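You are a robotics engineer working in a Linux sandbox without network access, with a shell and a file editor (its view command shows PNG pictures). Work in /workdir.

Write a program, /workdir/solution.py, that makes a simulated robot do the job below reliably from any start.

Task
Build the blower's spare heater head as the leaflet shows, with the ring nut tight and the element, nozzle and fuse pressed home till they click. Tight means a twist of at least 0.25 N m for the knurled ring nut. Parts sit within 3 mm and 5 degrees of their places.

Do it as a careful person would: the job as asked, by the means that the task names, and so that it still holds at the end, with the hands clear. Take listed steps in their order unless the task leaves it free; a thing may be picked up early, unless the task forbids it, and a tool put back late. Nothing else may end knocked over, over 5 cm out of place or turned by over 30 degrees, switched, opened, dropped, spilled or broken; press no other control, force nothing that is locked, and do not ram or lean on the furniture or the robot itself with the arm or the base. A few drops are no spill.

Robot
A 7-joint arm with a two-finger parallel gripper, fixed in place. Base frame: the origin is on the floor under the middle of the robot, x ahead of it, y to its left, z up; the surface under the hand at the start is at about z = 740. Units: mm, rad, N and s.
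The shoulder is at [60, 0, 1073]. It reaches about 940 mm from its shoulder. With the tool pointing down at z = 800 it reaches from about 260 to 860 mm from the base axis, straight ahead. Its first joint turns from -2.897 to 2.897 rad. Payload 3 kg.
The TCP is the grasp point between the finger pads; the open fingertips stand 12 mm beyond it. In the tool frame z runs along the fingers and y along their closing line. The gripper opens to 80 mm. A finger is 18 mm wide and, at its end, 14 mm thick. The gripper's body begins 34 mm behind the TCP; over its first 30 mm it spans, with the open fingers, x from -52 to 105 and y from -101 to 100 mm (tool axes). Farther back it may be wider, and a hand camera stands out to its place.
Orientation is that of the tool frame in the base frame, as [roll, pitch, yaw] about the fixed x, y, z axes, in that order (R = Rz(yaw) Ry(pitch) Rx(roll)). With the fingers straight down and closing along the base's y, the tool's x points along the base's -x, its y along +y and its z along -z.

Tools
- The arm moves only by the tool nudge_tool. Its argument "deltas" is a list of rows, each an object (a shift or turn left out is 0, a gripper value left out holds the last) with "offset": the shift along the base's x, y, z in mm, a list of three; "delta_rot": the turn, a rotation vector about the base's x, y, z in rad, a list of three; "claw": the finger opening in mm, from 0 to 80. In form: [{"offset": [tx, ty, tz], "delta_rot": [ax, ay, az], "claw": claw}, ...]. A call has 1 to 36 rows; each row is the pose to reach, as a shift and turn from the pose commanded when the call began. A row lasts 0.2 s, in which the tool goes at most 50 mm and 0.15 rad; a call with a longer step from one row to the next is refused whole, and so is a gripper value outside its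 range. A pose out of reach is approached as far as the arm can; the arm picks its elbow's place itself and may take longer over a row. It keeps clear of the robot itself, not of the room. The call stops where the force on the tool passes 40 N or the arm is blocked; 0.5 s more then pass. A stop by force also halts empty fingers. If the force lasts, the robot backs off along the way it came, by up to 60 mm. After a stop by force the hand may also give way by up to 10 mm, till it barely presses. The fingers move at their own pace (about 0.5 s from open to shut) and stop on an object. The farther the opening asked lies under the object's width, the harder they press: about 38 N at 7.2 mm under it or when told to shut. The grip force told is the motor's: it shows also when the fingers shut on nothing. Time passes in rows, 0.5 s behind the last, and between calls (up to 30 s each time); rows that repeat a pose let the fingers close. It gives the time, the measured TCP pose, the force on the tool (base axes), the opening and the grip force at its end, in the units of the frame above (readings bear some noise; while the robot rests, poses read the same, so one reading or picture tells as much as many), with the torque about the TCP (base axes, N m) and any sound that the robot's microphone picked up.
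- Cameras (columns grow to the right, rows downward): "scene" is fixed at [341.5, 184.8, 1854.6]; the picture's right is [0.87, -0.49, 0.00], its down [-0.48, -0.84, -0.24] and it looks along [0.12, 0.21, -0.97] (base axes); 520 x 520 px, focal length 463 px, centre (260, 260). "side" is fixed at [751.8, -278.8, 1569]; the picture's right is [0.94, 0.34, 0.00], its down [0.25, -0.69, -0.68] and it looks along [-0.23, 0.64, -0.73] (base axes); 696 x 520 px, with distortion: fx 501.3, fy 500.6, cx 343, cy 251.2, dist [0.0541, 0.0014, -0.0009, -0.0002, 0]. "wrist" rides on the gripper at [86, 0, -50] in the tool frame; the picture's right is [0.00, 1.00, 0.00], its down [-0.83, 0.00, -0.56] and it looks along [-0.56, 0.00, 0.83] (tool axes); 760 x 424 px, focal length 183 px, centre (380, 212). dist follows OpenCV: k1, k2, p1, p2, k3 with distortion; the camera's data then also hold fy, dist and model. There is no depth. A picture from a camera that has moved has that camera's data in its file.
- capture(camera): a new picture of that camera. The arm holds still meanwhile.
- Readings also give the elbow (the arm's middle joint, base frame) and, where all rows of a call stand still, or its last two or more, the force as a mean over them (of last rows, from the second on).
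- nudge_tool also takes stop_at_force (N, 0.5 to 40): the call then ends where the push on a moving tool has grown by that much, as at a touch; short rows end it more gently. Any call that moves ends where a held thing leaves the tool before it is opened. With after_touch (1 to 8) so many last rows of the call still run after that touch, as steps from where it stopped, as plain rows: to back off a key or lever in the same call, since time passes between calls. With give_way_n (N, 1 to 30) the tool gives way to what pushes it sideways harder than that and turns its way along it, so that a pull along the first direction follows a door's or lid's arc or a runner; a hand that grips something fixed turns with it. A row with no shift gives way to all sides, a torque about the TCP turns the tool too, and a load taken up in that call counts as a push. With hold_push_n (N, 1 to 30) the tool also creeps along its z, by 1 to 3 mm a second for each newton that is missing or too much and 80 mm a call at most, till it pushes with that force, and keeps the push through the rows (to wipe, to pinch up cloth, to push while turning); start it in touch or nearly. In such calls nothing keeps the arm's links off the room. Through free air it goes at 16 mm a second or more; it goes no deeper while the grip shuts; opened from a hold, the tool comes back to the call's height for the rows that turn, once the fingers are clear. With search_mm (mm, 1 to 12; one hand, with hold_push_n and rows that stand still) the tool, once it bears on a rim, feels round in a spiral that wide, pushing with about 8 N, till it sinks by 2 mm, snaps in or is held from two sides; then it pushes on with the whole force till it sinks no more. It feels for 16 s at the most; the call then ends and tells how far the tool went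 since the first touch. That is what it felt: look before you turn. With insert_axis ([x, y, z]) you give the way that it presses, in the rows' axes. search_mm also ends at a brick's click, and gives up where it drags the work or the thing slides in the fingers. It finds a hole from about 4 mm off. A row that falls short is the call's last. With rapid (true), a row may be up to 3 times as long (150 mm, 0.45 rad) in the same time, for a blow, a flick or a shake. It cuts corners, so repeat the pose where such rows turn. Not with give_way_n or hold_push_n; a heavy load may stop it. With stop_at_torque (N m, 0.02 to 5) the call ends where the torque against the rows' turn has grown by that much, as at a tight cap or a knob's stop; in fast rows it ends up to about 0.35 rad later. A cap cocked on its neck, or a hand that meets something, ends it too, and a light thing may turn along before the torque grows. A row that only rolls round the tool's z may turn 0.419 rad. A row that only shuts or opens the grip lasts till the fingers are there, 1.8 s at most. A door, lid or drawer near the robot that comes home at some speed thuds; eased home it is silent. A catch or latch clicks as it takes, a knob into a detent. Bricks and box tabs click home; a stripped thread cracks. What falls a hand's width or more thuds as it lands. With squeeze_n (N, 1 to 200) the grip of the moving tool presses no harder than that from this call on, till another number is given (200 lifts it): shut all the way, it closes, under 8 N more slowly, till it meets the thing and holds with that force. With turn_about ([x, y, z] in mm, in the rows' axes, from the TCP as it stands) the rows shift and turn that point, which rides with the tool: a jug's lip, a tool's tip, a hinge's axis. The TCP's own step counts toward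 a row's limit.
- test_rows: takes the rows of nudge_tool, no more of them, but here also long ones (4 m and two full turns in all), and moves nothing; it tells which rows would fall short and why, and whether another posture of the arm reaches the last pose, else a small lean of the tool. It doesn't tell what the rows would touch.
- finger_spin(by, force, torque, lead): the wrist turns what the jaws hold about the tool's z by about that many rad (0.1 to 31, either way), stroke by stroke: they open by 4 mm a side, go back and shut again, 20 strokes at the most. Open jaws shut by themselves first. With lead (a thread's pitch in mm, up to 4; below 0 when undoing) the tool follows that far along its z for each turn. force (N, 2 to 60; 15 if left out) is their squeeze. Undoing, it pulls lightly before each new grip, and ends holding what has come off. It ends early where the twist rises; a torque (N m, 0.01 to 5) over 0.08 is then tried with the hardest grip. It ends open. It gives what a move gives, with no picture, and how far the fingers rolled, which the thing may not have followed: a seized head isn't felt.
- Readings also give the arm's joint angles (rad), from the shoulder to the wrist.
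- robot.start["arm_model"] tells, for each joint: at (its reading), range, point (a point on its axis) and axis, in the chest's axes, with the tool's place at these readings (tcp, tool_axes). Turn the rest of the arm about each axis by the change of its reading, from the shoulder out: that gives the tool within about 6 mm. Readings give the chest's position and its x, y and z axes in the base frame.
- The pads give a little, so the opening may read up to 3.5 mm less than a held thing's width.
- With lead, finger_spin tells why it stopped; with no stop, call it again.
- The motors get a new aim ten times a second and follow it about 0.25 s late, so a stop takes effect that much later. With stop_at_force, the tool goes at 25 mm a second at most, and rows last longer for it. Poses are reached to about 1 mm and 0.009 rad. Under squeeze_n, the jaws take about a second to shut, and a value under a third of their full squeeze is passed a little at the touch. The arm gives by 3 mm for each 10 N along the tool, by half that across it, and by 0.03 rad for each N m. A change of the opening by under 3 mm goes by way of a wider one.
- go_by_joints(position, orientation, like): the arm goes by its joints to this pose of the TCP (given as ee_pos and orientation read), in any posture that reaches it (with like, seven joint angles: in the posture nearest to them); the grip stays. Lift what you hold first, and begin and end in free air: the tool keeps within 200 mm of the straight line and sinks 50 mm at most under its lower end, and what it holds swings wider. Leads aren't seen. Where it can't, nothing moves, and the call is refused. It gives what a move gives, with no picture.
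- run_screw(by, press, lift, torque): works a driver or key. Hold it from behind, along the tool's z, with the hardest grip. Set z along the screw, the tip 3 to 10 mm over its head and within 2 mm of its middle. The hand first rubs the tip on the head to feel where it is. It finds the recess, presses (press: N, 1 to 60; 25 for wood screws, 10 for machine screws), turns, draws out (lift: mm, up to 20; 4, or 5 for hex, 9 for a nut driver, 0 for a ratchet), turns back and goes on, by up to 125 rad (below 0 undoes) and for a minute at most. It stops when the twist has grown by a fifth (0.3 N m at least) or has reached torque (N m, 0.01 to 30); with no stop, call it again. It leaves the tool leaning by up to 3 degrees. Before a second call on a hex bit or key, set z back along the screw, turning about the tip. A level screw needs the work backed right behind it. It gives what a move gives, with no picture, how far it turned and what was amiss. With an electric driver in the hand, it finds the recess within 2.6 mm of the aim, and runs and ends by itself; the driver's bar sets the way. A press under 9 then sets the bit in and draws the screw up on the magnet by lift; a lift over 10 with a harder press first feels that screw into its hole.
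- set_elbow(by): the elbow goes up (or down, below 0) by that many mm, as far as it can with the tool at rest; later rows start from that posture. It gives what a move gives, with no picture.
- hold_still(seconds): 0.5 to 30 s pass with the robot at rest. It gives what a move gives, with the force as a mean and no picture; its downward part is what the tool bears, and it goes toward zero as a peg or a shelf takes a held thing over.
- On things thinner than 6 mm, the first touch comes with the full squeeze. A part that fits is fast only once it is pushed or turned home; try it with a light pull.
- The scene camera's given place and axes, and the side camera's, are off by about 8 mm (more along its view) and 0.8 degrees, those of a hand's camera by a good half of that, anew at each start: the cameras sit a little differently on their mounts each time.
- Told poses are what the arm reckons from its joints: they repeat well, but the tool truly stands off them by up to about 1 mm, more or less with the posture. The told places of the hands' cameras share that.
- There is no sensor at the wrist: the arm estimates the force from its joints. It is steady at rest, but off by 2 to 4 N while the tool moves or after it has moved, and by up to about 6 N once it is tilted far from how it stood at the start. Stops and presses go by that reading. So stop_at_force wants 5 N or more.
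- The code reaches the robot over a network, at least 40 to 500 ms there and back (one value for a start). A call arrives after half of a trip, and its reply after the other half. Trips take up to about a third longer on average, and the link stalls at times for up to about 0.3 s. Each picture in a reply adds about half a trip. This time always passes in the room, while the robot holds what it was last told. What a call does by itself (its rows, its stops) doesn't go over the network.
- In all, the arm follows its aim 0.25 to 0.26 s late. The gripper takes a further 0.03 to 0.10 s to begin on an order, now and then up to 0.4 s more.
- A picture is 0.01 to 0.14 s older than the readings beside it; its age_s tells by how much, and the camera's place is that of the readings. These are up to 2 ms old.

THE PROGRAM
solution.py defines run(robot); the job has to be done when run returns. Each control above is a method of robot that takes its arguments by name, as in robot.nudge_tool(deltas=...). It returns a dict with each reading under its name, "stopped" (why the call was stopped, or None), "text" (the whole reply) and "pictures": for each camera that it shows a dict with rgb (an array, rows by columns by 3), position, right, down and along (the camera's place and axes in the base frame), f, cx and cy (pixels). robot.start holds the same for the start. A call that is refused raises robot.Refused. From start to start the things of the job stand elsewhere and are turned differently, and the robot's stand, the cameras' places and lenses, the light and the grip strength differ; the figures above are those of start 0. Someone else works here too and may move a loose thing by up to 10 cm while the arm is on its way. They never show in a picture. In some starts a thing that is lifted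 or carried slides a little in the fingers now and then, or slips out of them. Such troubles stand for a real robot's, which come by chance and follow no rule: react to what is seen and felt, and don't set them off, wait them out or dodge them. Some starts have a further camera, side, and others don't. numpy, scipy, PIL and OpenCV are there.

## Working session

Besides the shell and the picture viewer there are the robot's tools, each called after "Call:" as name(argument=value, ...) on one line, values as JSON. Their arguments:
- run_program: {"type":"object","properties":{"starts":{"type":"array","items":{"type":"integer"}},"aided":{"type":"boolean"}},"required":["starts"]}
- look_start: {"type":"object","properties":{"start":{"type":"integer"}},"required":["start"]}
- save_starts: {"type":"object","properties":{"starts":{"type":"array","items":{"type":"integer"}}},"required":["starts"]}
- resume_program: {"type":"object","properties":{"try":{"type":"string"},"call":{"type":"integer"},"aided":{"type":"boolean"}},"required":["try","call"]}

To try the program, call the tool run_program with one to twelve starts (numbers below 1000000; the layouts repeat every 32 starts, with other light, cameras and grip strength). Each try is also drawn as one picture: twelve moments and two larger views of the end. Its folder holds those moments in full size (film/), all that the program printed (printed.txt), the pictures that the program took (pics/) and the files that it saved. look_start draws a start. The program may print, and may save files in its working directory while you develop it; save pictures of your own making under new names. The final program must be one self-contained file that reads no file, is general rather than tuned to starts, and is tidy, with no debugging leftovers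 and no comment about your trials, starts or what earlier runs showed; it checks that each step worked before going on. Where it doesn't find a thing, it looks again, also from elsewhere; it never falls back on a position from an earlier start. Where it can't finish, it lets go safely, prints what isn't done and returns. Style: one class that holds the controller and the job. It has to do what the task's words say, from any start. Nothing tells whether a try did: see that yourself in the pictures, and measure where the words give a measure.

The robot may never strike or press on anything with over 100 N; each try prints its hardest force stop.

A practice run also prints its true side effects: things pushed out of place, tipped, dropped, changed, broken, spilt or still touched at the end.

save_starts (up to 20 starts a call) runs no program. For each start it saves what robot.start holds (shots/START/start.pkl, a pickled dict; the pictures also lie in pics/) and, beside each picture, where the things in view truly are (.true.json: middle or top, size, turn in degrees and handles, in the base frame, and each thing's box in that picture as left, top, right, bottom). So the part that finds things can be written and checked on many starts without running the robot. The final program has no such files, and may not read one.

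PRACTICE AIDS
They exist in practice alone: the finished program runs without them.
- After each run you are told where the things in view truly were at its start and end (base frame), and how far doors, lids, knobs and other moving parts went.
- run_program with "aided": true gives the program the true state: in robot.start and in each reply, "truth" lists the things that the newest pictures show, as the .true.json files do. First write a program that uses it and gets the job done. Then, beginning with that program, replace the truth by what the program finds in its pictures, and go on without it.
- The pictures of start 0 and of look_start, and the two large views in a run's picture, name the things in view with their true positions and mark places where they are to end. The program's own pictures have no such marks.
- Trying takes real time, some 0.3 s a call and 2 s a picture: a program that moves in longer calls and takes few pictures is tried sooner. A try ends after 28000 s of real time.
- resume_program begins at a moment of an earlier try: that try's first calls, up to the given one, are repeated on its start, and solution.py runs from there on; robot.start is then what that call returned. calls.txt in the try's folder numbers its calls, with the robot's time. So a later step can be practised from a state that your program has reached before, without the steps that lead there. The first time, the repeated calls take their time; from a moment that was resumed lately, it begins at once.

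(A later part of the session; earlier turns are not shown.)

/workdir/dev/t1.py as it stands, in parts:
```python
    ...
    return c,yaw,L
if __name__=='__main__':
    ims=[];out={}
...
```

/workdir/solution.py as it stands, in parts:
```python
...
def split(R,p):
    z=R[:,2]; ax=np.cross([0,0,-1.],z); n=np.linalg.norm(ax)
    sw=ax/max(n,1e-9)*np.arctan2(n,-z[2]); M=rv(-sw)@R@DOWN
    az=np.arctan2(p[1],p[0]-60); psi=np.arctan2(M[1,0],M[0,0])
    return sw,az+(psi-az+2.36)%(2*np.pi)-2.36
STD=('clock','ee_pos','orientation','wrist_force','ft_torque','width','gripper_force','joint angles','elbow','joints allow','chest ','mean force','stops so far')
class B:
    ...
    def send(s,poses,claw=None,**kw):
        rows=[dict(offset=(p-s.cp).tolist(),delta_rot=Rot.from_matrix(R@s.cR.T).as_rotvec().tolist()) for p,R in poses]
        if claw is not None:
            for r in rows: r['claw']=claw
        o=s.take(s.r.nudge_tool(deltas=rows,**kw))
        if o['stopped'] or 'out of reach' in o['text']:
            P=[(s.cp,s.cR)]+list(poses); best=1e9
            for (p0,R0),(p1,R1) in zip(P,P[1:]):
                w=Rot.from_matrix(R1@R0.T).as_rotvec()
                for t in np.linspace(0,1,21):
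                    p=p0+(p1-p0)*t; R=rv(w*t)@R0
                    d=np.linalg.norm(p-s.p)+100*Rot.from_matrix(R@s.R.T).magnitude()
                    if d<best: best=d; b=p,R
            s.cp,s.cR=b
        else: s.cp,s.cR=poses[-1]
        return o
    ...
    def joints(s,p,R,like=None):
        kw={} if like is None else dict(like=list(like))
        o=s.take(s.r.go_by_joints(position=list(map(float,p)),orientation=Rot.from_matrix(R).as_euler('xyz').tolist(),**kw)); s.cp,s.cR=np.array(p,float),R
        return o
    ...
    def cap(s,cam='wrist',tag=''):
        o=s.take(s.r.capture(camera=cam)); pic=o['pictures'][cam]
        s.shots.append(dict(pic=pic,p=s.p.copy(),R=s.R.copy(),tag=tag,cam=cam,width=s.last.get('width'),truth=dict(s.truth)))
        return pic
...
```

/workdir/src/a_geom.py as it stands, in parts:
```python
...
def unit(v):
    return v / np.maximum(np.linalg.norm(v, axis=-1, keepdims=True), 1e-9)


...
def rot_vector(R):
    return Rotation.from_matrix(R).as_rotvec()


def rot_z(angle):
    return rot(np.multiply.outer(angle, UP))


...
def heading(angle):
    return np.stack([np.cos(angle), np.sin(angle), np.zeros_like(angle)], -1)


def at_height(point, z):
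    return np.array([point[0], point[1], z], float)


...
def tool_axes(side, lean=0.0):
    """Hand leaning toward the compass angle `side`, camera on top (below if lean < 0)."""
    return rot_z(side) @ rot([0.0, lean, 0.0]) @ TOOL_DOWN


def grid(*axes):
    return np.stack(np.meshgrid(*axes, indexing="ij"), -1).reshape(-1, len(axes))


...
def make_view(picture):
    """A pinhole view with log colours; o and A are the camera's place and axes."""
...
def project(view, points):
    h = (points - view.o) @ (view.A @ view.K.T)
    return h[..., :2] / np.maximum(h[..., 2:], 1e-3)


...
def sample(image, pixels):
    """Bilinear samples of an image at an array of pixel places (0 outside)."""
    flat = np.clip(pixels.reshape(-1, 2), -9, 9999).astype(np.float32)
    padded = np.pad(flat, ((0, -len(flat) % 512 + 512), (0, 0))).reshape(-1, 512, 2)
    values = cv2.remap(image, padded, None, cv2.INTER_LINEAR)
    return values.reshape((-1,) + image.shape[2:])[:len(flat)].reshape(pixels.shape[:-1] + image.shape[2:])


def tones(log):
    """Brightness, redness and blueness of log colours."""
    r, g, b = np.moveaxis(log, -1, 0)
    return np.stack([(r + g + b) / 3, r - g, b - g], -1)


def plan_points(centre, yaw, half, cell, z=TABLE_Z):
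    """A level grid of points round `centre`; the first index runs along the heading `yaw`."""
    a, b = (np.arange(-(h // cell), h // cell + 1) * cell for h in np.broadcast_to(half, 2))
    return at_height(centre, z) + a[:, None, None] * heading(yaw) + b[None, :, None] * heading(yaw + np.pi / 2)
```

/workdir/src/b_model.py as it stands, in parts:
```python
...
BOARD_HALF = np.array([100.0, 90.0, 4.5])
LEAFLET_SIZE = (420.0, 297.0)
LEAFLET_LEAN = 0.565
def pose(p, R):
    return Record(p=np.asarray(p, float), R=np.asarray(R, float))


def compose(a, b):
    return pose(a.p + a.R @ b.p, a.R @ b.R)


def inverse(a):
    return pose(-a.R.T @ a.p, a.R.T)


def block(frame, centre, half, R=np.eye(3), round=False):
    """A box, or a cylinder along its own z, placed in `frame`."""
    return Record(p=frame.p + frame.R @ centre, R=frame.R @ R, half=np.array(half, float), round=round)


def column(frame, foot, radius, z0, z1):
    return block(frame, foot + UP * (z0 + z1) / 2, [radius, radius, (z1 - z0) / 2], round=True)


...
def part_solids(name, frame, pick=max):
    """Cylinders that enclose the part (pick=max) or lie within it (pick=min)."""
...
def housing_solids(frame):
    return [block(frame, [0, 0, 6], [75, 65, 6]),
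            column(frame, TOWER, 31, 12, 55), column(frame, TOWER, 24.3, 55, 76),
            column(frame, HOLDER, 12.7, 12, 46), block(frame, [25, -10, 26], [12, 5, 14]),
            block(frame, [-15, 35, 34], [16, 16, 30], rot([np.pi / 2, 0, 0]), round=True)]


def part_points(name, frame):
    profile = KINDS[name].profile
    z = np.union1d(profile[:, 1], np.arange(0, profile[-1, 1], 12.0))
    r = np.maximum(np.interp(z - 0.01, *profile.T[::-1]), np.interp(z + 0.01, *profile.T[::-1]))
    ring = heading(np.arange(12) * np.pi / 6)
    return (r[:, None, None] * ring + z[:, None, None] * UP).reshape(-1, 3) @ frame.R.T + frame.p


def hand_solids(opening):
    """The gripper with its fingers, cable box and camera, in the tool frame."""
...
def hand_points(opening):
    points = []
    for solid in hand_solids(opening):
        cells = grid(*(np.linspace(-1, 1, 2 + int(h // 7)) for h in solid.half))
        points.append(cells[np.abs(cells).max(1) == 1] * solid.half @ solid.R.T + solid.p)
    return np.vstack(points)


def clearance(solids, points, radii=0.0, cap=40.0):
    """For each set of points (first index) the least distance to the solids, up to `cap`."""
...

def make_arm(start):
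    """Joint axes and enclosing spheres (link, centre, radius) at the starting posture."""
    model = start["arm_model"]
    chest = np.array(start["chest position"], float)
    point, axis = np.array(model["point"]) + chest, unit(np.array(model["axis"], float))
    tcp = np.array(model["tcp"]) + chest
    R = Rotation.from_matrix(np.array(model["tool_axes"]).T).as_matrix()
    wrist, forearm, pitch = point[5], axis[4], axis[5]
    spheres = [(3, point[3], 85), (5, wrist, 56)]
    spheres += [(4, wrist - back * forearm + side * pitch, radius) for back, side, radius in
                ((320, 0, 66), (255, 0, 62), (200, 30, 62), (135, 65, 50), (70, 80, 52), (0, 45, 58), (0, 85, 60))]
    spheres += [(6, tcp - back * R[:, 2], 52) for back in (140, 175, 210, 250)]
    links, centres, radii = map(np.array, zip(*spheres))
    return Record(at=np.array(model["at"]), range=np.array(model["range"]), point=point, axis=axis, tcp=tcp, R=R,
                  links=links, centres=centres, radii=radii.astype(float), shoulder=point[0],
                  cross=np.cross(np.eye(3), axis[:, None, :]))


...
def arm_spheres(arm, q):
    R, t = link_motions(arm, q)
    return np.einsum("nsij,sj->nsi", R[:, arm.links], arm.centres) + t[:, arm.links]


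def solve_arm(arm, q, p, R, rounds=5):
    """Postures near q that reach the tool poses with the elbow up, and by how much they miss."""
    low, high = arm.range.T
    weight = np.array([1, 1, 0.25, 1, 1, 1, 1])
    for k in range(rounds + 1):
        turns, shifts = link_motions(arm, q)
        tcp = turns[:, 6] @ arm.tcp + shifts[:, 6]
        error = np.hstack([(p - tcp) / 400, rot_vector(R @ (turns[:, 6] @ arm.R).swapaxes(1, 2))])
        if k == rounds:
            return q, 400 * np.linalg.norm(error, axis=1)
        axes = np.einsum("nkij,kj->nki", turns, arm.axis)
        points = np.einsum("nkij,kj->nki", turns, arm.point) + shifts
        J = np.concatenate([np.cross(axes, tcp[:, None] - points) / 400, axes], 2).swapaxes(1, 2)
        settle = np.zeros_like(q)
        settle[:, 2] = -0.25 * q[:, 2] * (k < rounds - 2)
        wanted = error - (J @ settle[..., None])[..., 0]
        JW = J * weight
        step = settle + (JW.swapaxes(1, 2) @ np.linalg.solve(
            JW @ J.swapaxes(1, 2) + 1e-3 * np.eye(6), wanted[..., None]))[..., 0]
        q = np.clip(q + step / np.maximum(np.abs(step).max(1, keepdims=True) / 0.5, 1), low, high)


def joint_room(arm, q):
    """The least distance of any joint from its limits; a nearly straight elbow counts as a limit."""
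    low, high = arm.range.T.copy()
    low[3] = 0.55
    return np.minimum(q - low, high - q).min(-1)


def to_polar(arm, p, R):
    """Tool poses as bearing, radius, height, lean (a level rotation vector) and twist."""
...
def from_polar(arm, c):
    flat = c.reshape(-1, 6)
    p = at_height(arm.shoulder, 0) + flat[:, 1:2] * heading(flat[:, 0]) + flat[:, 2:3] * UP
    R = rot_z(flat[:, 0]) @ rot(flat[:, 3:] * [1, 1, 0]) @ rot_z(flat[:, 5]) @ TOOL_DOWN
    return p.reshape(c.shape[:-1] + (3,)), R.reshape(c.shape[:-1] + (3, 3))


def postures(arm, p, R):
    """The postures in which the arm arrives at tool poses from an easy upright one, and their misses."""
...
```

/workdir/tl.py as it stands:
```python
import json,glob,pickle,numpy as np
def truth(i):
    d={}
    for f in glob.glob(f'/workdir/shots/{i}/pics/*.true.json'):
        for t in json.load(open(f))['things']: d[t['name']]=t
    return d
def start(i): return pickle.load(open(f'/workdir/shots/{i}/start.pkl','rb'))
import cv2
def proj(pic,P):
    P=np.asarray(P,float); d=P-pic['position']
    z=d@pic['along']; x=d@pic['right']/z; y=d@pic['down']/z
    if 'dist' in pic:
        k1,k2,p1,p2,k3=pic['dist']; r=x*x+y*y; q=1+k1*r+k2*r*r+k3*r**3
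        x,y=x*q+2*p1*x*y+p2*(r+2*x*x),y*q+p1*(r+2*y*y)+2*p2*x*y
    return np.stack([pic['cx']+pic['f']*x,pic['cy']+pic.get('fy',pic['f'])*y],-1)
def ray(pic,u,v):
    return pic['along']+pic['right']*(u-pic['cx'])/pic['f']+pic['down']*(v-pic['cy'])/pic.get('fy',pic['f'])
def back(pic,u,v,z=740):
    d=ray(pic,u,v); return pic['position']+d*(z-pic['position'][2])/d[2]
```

```bash
cd /workdir; cat > src/c_table.py <<'EOF'


# ---------------------------------------------------------------- the table and the hand camera

def hand_mask(view, mount, opening):
    """1 where the hand camera sees past the gripper."""
    camera = Record(o=mount.p, A=mount.R, K=view.K)
    free = np.ones(view.log.shape[:2], np.uint8)
    for solid in hand_solids(opening)[5:]:
        corners = grid(*[(-1, 1)] * 3) * (solid.half + 1.5) + solid.p
        cv2.fillConvexPoly(free, cv2.convexHull(project(camera, corners).astype(np.int32)), 0)
    free[int(project(camera, np.array([22.0, 0, -33]))[1]):] = 0
    return cv2.erode(free, np.ones((5, 5)), borderValue=0).astype(np.float32)


def plan_tones(view, points):
    pixels = project(view, points)
    return tones(sample(view.log, pixels)), sample(view.free, pixels) > 0.99


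def table_tone(view, points):
    """The commonest greyish colour that the view shows at those points."""
    t, seen = plan_tones(view, points)
    t = t[seen & (np.abs(t[..., 1:]) < 0.2).all(-1)]
    if len(t) < 20:
        return np.median(tones(view.log[::8, ::8]).reshape(-1, 3), 0)
    near = (np.abs(t - t[::1 + len(t) // 200, None]) < [0.15, 0.03, 0.03]).all(2)
    return np.median(t[near[near.sum(1).argmax()]], 0)


def like_table(t):
    return np.clip(1.5 * (1.1 - np.linalg.norm(t / [0.35, 0.07, 0.07], axis=-1)), -1, 1)


def like_board(t):
    return np.clip((np.minimum(-t[..., 1], -t[..., 2]) - 0.07) / 0.06, 0, 1)


def find_table(views, centre, yaws, slack, cell):
    """The frame of the rectangle that best holds the table's colour; x points away from the robot."""
    size, band = (TABLE_HALF // cell).astype(int) * 2 + 1, int(60 // cell) * 2
    found = []
    for yaw in yaws:
        points = plan_points(centre, yaw, TABLE_HALF + slack + 70, cell)
        votes = np.zeros(points.shape[:2], np.float32)
        for view in views:
            t, seen = plan_tones(view, points)
            votes += np.maximum(like_table(t - view.tone), 2 * like_board(t - view.tone) - 1) * seen
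        inner, middle, outer = (cv2.boxFilter(votes, -1, (size + k * band)[::-1].tolist(), normalize=False,
                                              borderType=cv2.BORDER_CONSTANT) for k in (-1, 0, 1))
        score = 3 * middle - outer - 0.9 * inner
        found.append((score.max(), points.reshape(-1, 3)[score.argmax()], yaw))
    _, centre, yaw = max(found, key=lambda f: f[0])
    return pose(centre, rot_z(yaw if centre @ heading(yaw) > 0 else yaw + np.pi))


def yaw_of(frame):
    return np.arctan2(frame.R[1, 0], frame.R[0, 0])
EOF
cat > src/f_control.py <<'EOF'


# ---------------------------------------------------------------- the controller and the job

class HeaterHead:
    """Moves the arm, keeps track of the things on the table and builds the heater head."""

    def __init__(self, robot):
        self.robot = robot
        self.arm = make_arm(robot.start)
        self.sounds = []
        self.note(robot.start)
        self.aim, self.doubt = self.tool, 0.3       # the commanded pose, and its variance
        self.opening = self.width
        first = make_view(robot.start["pictures"]["wrist"])
        self.mount = compose(inverse(self.tool), pose(first.o, first.A))
        self.table = self.leaflet = self.housing = None
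        self.boards = []
        self.loose = {}                             # part name: pose of its foot
        self.fitted = []
        self.held = self.grip = None                # the part in the hand and its pose in the tool frame

    # ---- readings and plain moves

    def note(self, reply):
        self.tool = pose(reply["ee_pos"], Rotation.from_euler("xyz", reply["orientation"]).as_matrix())
        self.joints = np.array(reply["joint angles"], float)
        self.force = np.array(reply["wrist_force"], float)
        self.torque = np.array(reply["ft_torque"], float)
        self.width = reply["width"]
        for line in reply["text"].splitlines():
            if line.startswith("heard"):
                self.sounds += [word for word in line.replace(",", " ").split() if word in ("snap", "pop", "crack")]
        return reply

    def send(self, poses, opening=None, free=True, **options):
        """Goes through tool poses; False if the arm was stopped. `free`: nothing bears on the tool."""
        for first in range(0, len(poses), 36):
            part = poses[first:first + 36]
            rows = [{"offset": (goal.p - self.aim.p).tolist(),
                     "delta_rot": rot_vector(goal.R @ self.aim.R.T).tolist()} for goal in part]
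            if opening is not None:
                self.opening = opening
                rows = [dict(row, claw=float(opening)) for row in rows]
            reply = self.note(self.robot.nudge_tool(deltas=rows, **options))
            if reply["stopped"] or "out of reach" in reply["text"]:
                self.resume_from([self.aim] + part, "row's line" in reply["text"])
                return False
            self.aim = part[-1]
        if free:
            gain = self.doubt / (self.doubt + 0.25)
            self.doubt = self.doubt * (1 - gain) + 0.004
            self.aim = between(self.aim, self.tool, gain)
        return True

    def resume_from(self, path, on_path):
        """Works out where a stopped call has left the commanded pose."""
        self.aim = self.tool
        if on_path:
            self.aim = min((between(a, b, t) for a, b in zip(path, path[1:]) for t in np.linspace(0, 1, 11)),
                           key=lambda place: gap(place, self.tool))
        self.doubt += 0.2 if on_path else 1.0

    def line(self, goal, step=30.0, **options):
        """A straight move at `step` mm a row."""
        count = int(np.ceil(max(np.linalg.norm(goal.p - self.aim.p) / step,
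                                np.linalg.norm(rot_vector(goal.R @ self.aim.R.T)) / 0.1, 1)))
        return self.send([between(self.aim, goal, k / count) for k in range(1, count + 1)] + [goal], **options)

    def shift(self, by, step=30.0, **options):
        return self.line(pose(self.aim.p + by, self.aim.R), step, **options)

    def set_fingers(self, opening, **options):
        self.send([self.aim], opening, free=False, **options)

    def rest(self, seconds=0.5):
        self.note(self.robot.hold_still(seconds=seconds))

    # ---- keeping clear

    def ground(self):
        return [block(self.table, [0, 0, -50], [*TABLE_HALF, 50])] + [
            block(board.frame, [0, 0, BOARD_HALF[2]], BOARD_HALF) for board in self.boards]

    def obstacles(self, skip=()):
        """Everything that stands up from the table or round it, with a margin for what is known roughly."""
        (deep, wide), base = TABLE_HALF, pose(self.arm.shoulder, np.eye(3))
        solids = [block(self.table, [deep + 485, 0, 0], [500, 3000, 3000]),
                  block(self.table, [0, wide + 485, 0], [3000, 500, 3000]),
                  block(self.table, [300, -wide - 560, 0], [600, 500, 3000]),
                  column(base, np.zeros(3), 130, -400, 110)]
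        if self.leaflet is not None:
            solids += leaflet_solids(self.leaflet)
        if self.housing is not None and "housing" not in skip:
            solids += housing_solids(self.housing)
            for name in self.fitted:
                solids += part_solids(name, self.seat(name))
        for board in self.boards:
            solids += board.fixtures
        for name, frame in self.loose.items():
            if name not in skip:
                solids += part_solids(name, frame)
        return solids

    def room(self, p, R, q, solids, opening=None, load=None):
        """Clearance of the hand, its load and the arm from the solids, for many poses."""
        points = hand_points(self.width if opening is None else opening)
        if load is not None:
            points = np.vstack([points, load])
        return np.minimum(clearance(solids, p[:, None] + points @ R.swapaxes(1, 2)),
                          clearance(solids + self.ground(), arm_spheres(self.arm, q), self.arm.radii))

    def load(self):
        return None if self.held is None else part_points(self.held, self.grip)

    def follow(self, p, R):
        """The postures that the arm would take along a path, or None if it can't follow it."""
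        q, track = self.joints[None], []
        for k in range(len(p)):
            q, miss = solve_arm(self.arm, q, p[k:k + 1], R[k:k + 1], rounds=3)
            if miss[0] > 3:
                return None
            track.append(q[0])
        return np.array(track)

    def routes(self, goal):
        """Ways to the goal as rows of poses: up, round the robot and down; the shortest first."""
        ends = np.array([to_polar(self.arm, end.p, end.R) for end in (self.aim, goal)])
        found = {}
        for height, radius, lean in itertools.product(
                (0, 860, 920, 980, 1040, 1100, 1150), (1000, 700, 580, 450), (1, 0)):
            raised = ends.copy()
            raised[:, 2] = np.maximum(ends[:, 2], height)
            drawn = raised * [1, 1, 1, lean, lean, 1]
            drawn[:, 1] = np.clip(ends[:, 1], 330, radius)
            for corners in ([raised[0], drawn[0], drawn[1], raised[1]], [drawn[0], drawn[1]]):
                corners = np.array([ends[0], *corners, ends[1]])
                legs = np.diff(corners, axis=0)
                far = np.maximum(corners[1:, 1], corners[:-1, 1])
                counts = np.ceil(np.maximum(
                    np.linalg.norm([legs[:, 0] * far, legs[:, 1], legs[:, 2]], axis=0) / 36,
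                    (np.abs(legs[:, 0] + legs[:, 5]) + np.linalg.norm(legs[:, 3:5], axis=1)
                     + np.abs(legs[:, 0]) * np.linalg.norm(ends[:, 3:5], axis=1).max()) / 0.135) - 1e-6)
                rows = [a + leg * min(k / n, 1) for a, leg, n in zip(corners, legs, counts.astype(int)) if n
                        for k in range(1, n + 2)]
                rows = np.array(rows or [ends[1]])
                found[rows.round(2).tobytes()] = rows
        return [from_polar(self.arm, rows) for rows in sorted(found.values(), key=len)]

    def plan_route(self, goal, opening=None):
        """The shortest route that keeps well clear, else the clearest; None if all of them touch."""
        solids, best, best_lack = self.obstacles() + self.ground(), None, 20.0
        opening = max(self.width, opening or 0)
        for p, R in self.routes(goal):
            p, R = np.vstack([self.aim.p, p]), np.concatenate([self.aim.R[None], R])
            q = self.follow(p, R)
            if q is None:
                continue
            room = self.room(p, R, q, solids, opening, self.load())
            run = np.r_[0, np.cumsum(np.linalg.norm(np.diff(p, axis=0), axis=1))]
            wanted = np.minimum(26, np.minimum(room[0] + 0.1 * run, room[-1] + 0.1 * (run[-1] - run)) - 1)
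            lack = (wanted - room).max() + 10 * max(0.0, min(0.08, *joint_room(self.arm, q[[0, -1]]))
                                                    - joint_room(self.arm, q).min())
            if lack < best_lack and room.min() > min(5, room[0] - 1, room[-1] - 1):
                best, best_lack = [pose(*row) for row in zip(p[1:], R[1:])], lack
                if lack <= 0:
                    break
        return best

    def travel(self, goal, opening=None):
        """Goes to a pose through free air; False if there is no way or the arm was stopped."""
        route = self.plan_route(goal, opening)
        return route is not None and self.send(route, opening) and gap(self.tool, goal) < 6

    def reachable(self, p, R):
        q, miss = postures(self.arm, p, R)
        return q, np.where(miss < 1, joint_room(self.arm, q), -1)

    # ---- looking

    def glance(self):
        """A picture from the hand camera, with the arm at rest."""
        self.rest()
        view = make_view(self.robot.capture(camera="wrist")["pictures"]["wrist"])
        view.tool, view.free = self.tool, hand_mask(view, self.mount, self.width)
        mount_camera([view], self.mount)
        view.tone = table_tone(view, self.table_points(20.0))
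        return view

    def table_points(self, cell):
        return plan_points(self.table.p, yaw_of(self.table), TABLE_HALF - 10, cell)

    def look_at(self, spot, height, side, leans=(0.25, 0.0, -0.3, 0.6), slant=0.25):
        """A picture of a spot from about that height over it, with the camera toward `side` + pi."""
        options = grid(side + np.linspace(-np.pi, np.pi, 16, endpoint=False), leans, (0, 40, 90), (0, 70, 150))
        R = np.array([tool_axes(a, lean) for a, lean, _, _ in options])
        inward = unit(at_height(self.arm.shoulder, spot[2]) - spot)
        eye = spot + (height + options[:, 2:3]) * UP - slant * height * heading(options[:, 0]) + options[:, 3:] * inward
        p = eye - R @ self.mount.p
        q, slack = self.reachable(p, R)
        room = self.room(p, R, q, self.obstacles() + self.ground(), load=self.load())
        seen = np.einsum("ni,nij->nj", spot - eye, R @ self.mount.R)
        cost = (np.abs(options[:, 0] - side) + options[:, 2] / 70 + options[:, 3] / 100
                + np.abs(np.arctan2(seen[:, 1], seen[:, 2]) + 0.25) * 1.5 + np.maximum(0.3 - slack, 0) * 3)
        cost[(room < 25) | (slack < 0.08) | (seen[:, 1] > 0.2 * seen[:, 2])] = np.inf
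        for k in np.argsort(cost)[:4]:
            if np.isfinite(cost[k]) and self.travel(pose(p[k], R[k])):
                return self.glance()
        return None

    def bearing(self, point):
        d = point - self.arm.shoulder
        return np.arctan2(d[1], d[0])

    def first_look(self):
        """Finds the table roughly in the pictures taken at the start."""
        views = [make_view(picture) for picture in self.robot.start["pictures"].values()]
        ahead = plan_points(self.arm.shoulder, 0.0, 850, 12.0)
        ahead = ahead[(np.abs(np.linalg.norm(ahead - at_height(self.arm.shoulder, TABLE_Z), axis=2) - 600) < 250)
                      & (ahead[..., 0] > 100)]
        for name, view in zip(self.robot.start["pictures"], views):
            if name == "wrist":
                view.free = hand_mask(view, self.mount, self.width)
            view.tone = table_tone(view, ahead)
        rough = find_table(views, self.tool.p, np.radians(np.arange(-90, 90, 3)), 700, 20.0)
        self.table = find_table(views, rough.p, yaw_of(rough) + np.radians(np.arange(-3, 3.1, 0.5)), 40, 5.0)

    def survey_views(self):
        """Pictures of the whole table from above everything that stands on it."""
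        spots = [(x, y) for k, y in enumerate((-390, -130, 130, 390)) for x in (-190, 30)[::1 if k % 2 else -1]]
        if (self.tool.p - self.table.p) @ self.table.R[:, 1] > 0:
            spots.reverse()
        views = []
        for x, y in spots:
            spot = self.table.p + self.table.R @ [x, y, 0]
            twist = 0.9 if x < 0 else -0.3
            views.append(self.look_at(spot, 345, self.bearing(spot) + twist, slant=0.15))
        return [view for view in views if view is not None]
EOF
python3 - <<'EOF'
import re
p='/workdir/src/b_model.py'; s=open(p).read()
s=s.replace('''def block(frame,''','''def between(a, b, t):
    return pose(a.p + t * (b.p - a.p), rot(t * rot_vector(b.R @ a.R.T)) @ a.R)


def gap(a, b):
    """How far two poses are apart, a radian counting as 100 mm."""
    return np.linalg.norm(a.p - b.p) + 100 * np.linalg.norm(rot_vector(a.R @ b.R.T))


def block(frame,''',1)
s=s.replace('''def part_points(''','''def leaflet_solids(frame):
    """The leaning sheet and the space behind it; the frame is at the middle of its lower edge."""
    wide, long = LEAFLET_SIZE[0] / 2 + 8, LEAFLET_SIZE[1] / 2
    lean = rot([0, LEAFLET_LEAN, 0])
    return [block(frame, lean @ [32, 0, long], [40, wide, long + 8], lean), block(frame, [170, 0, 100], [50, wide, 110])]


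def part_points(''',1)
open(p,'w').write(s)
p='/workdir/src/c_table.py'; s=open(p).read()
s+='''

def mount_camera(views, mount):
    for view in views:
        camera = compose(view.tool, mount)
        view.o, view.A = camera.p, camera.R
'''
open(p,'w').write(s)
EOF
cat > dev/hooks.py <<'EOF'


# ---- development hooks
import pickle, time
np.set_printoptions(precision=2, suppress=True, linewidth=170)
STD=('clock','ee_pos','orientation','wrist_force','ft_torque','width','gripper_force','joint angles','elbow','joints allow','chest ','mean force','stops so far','taken')
class Spy:
    def __init__(s,r):
        s.r=r; s.start=r.start; s.Refused=r.Refused; s.truth={}; s.shots=[]; s.last=r.start; s.see(r.start); s.n=0; s.truth0=dict(s.truth)
    def see(s,o):
        for t in o.get('truth',[]) or []: s.truth[t['name']]=t
    def __getattr__(s,name):
        f=getattr(s.r,name)
        def call(**kw):
            o=f(**kw); s.see(o); s.n+=1
            if 'ee_pos' in o: s.last=o
            ex=[l[:150] for l in o.get('text','').split('\n') if l and not l.startswith(STD)]
            if ex: print('   >>',s.n,s.last.get('clock'),ex)
            if name=='capture':
                s.shots.append(dict(cam=kw['camera'],pic=o['pictures'][kw['camera']],ee_pos=s.last['ee_pos'],orientation=s.last['orientation'],width=s.last['width'],truth=dict(s.truth),n=s.n,clock=s.last.get('clock')))
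            return o
        return call
    def save(s,**more):
        pickle.dump(dict(start={k:v for k,v in s.start.items()},shots=s.shots,truth=s.truth,truth0=s.truth0,**more),open('shots.pkl','wb'))
EOF
cat > dev/s1.py <<'EOF'
def run(robot):
    spy=Spy(robot); job=HeaterHead(spy)
    job.first_look(); print(job.table.p,np.degrees(yaw_of(job.table)))
    job.leaflet=compose(job.table,pose([60,350,0],np.eye(3)))
    t=time.process_time()
    V=job.survey_views()
    for v in V: print(((v.o-job.table.p)@job.table.R),to_polar(job.arm,v.tool.p,v.tool.R)[3:])
    print(len(V),spy.last['clock'],time.process_time()-t)
    spy.save()
EOF
cat > dev/fake.py <<'EOF'
"""kinematic stand-in for the robot, to catch errors before a real run"""
import sys; sys.path.insert(0,'/workdir')
import tl,numpy as np
from scipy.spatial.transform import Rotation
class Fake:
    class Refused(Exception): pass
    def __init__(s,i,ns):
        s.start=tl.start(i); s.ns=ns; s.arm=ns['make_arm'](s.start); s.q=np.array(s.start['joint angles']); s.p=np.array(s.start['ee_pos']); s.R=Rotation.from_euler('xyz',s.start['orientation']).as_matrix(); s.t=0; s.w=80.
    def reply(s): return dict(ee_pos=s.p.tolist(),orientation=Rotation.from_matrix(s.R).as_euler('xyz').tolist(),wrist_force=[0,0,0],ft_torque=[0,0,0],width=s.w,text='',stopped=None,clock=s.t,**{'joint angles':s.q.tolist()})
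    def nudge_tool(s,deltas,**kw):
        assert 1<=len(deltas)<=36
        p0,R0=s.p,s.R
        for r in deltas:
            p=p0+r['offset']; R=Rotation.from_rotvec(r['delta_rot']).as_matrix()@R0
            assert np.linalg.norm(p-s.p)<=50 and Rotation.from_matrix(R@s.R.T).magnitude()<=0.15,(p-s.p,Rotation.from_matrix(R@s.R.T).magnitude())
            q,m=s.ns['solve_arm'](s.arm,s.q[None],p[None],R[None],4); assert m[0]<4,m
            s.q=q[0]; s.p,s.R=p,R; s.t+=.2; s.w=r.get('claw',s.w)
        s.t+=.7
        return s.reply()
    def hold_still(s,seconds): s.t+=seconds; return s.reply()
    def capture(s,camera): return dict(pictures={camera:s.start['pictures'][camera]},text='')
if __name__=='__main__':
    import os; ns={}; exec(compile(open('/workdir/solution.py').read(),'/workdir/solution.py','exec'),ns); os.chdir('/tmp')
    for i in map(int,sys.argv[1:]): ns['run'](Fake(i,ns))
EOF
cat src/[a-f]_*.py dev/hooks.py dev/s1.py > solution.py; python3 dev/fake.py 2 24;  python3 dev/fake.py $(seq 0 31) | grep -E "^[0-9] " | tr '\n' '|'
```

```text
[563.84 424.05 740.  ] 45.50000000000001
[-84.35 352.28 345.  ] [ 0.   -0.   -0.29]
[-192.97  338.34  345.  ] [-0.19  0.16  0.87]
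[-215.99   85.25  345.  ] [-0.19  0.16  0.87]
[-20.7  140.35 345.  ] [ 0.07  0.24 -0.29]
[ -13.48 -101.94  345.  ] [ 0.   -0.   -0.29]
[-235.2  -155.21  345.  ] [-0.19  0.16  0.87]
[-241.32 -396.68  345.  ] [-0.19  0.16  0.88]
[ -61.3  -311.49  345.  ] [-0.08 -0.29 -0.28]
8 27.199999999999957 2.043343548
[670.45 455.8  740.  ] 45.00000000000001
[-87.61 364.16 345.  ] [-0.08 -0.29 -0.28]
[-200.75  339.38  345.  ] [-0.19  0.16  0.88]
[-220.67   88.32  345.  ] [-0.19  0.16  0.87]
[-89.8  142.17 345.  ] [-0.    0.   -0.29]
[-79.76 -80.48 345.  ] [-0.08 -0.29 -0.28]
[-235.45 -154.74  345.  ] [-0.19  0.16  0.88]
[-240.96 -399.02  345.  ] [-0.   -0.    0.87]
[-129.98 -269.93  345.  ] [-0.08 -0.29 -0.28]
8 27.399999999999956 2.2397321999999997
8 28.399999999999952 2.2155717959999994|8 28.399999999999952 1.9841223929999998|8 27.199999999999957 2.0314065279999998|8 28.99999999999995 2.3437456329999993|8 27.399999999999956 1.9583694080000011|8 27.999999999999954 1.919254782000003|8 28.79999999999995 1.957289425999999|8 28.199999999999953 1.9370981760000028|8 27.199999999999957 1.9145469969999986|8 27.999999999999954 1.8811463549999985|8 27.199999999999957 1.9314664250000035|8 27.399999999999956 1.899308854999994|8 28.199999999999953 1.9331170270000015|8 27.399999999999956 1.9467421510000023|8 27.799999999999955 1.9013662059999987|8 28.59999999999995 1.9405683280000048|8 27.399999999999956 1.8908218660000031|8 28.399999999999952 1.9097329670000036|8 27.799999999999955 1.9212148910000053|8 27.799999999999955 1.9796438039999984|8 28.399999999999952 1.987690631999996|8 28.199999999999953 1.8283009060000097|8 27.599999999999955 1.7724802270000026|8 27.799999999999955 1.3194589289999925|8 27.399999999999956 1.4419142670000014|8 26.999999999999957 2.2667957040000033|8 27.599999999999955 1.919714190999997|8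 27.799999999999955 1.9264541379999969|8 27.199999999999957 1.9327022230000068|8 27.399999999999956 1.9195280339999954|8 27.199999999999957 1.8555279769999942|8 28.199999999999953 1.8051050320000002|
```

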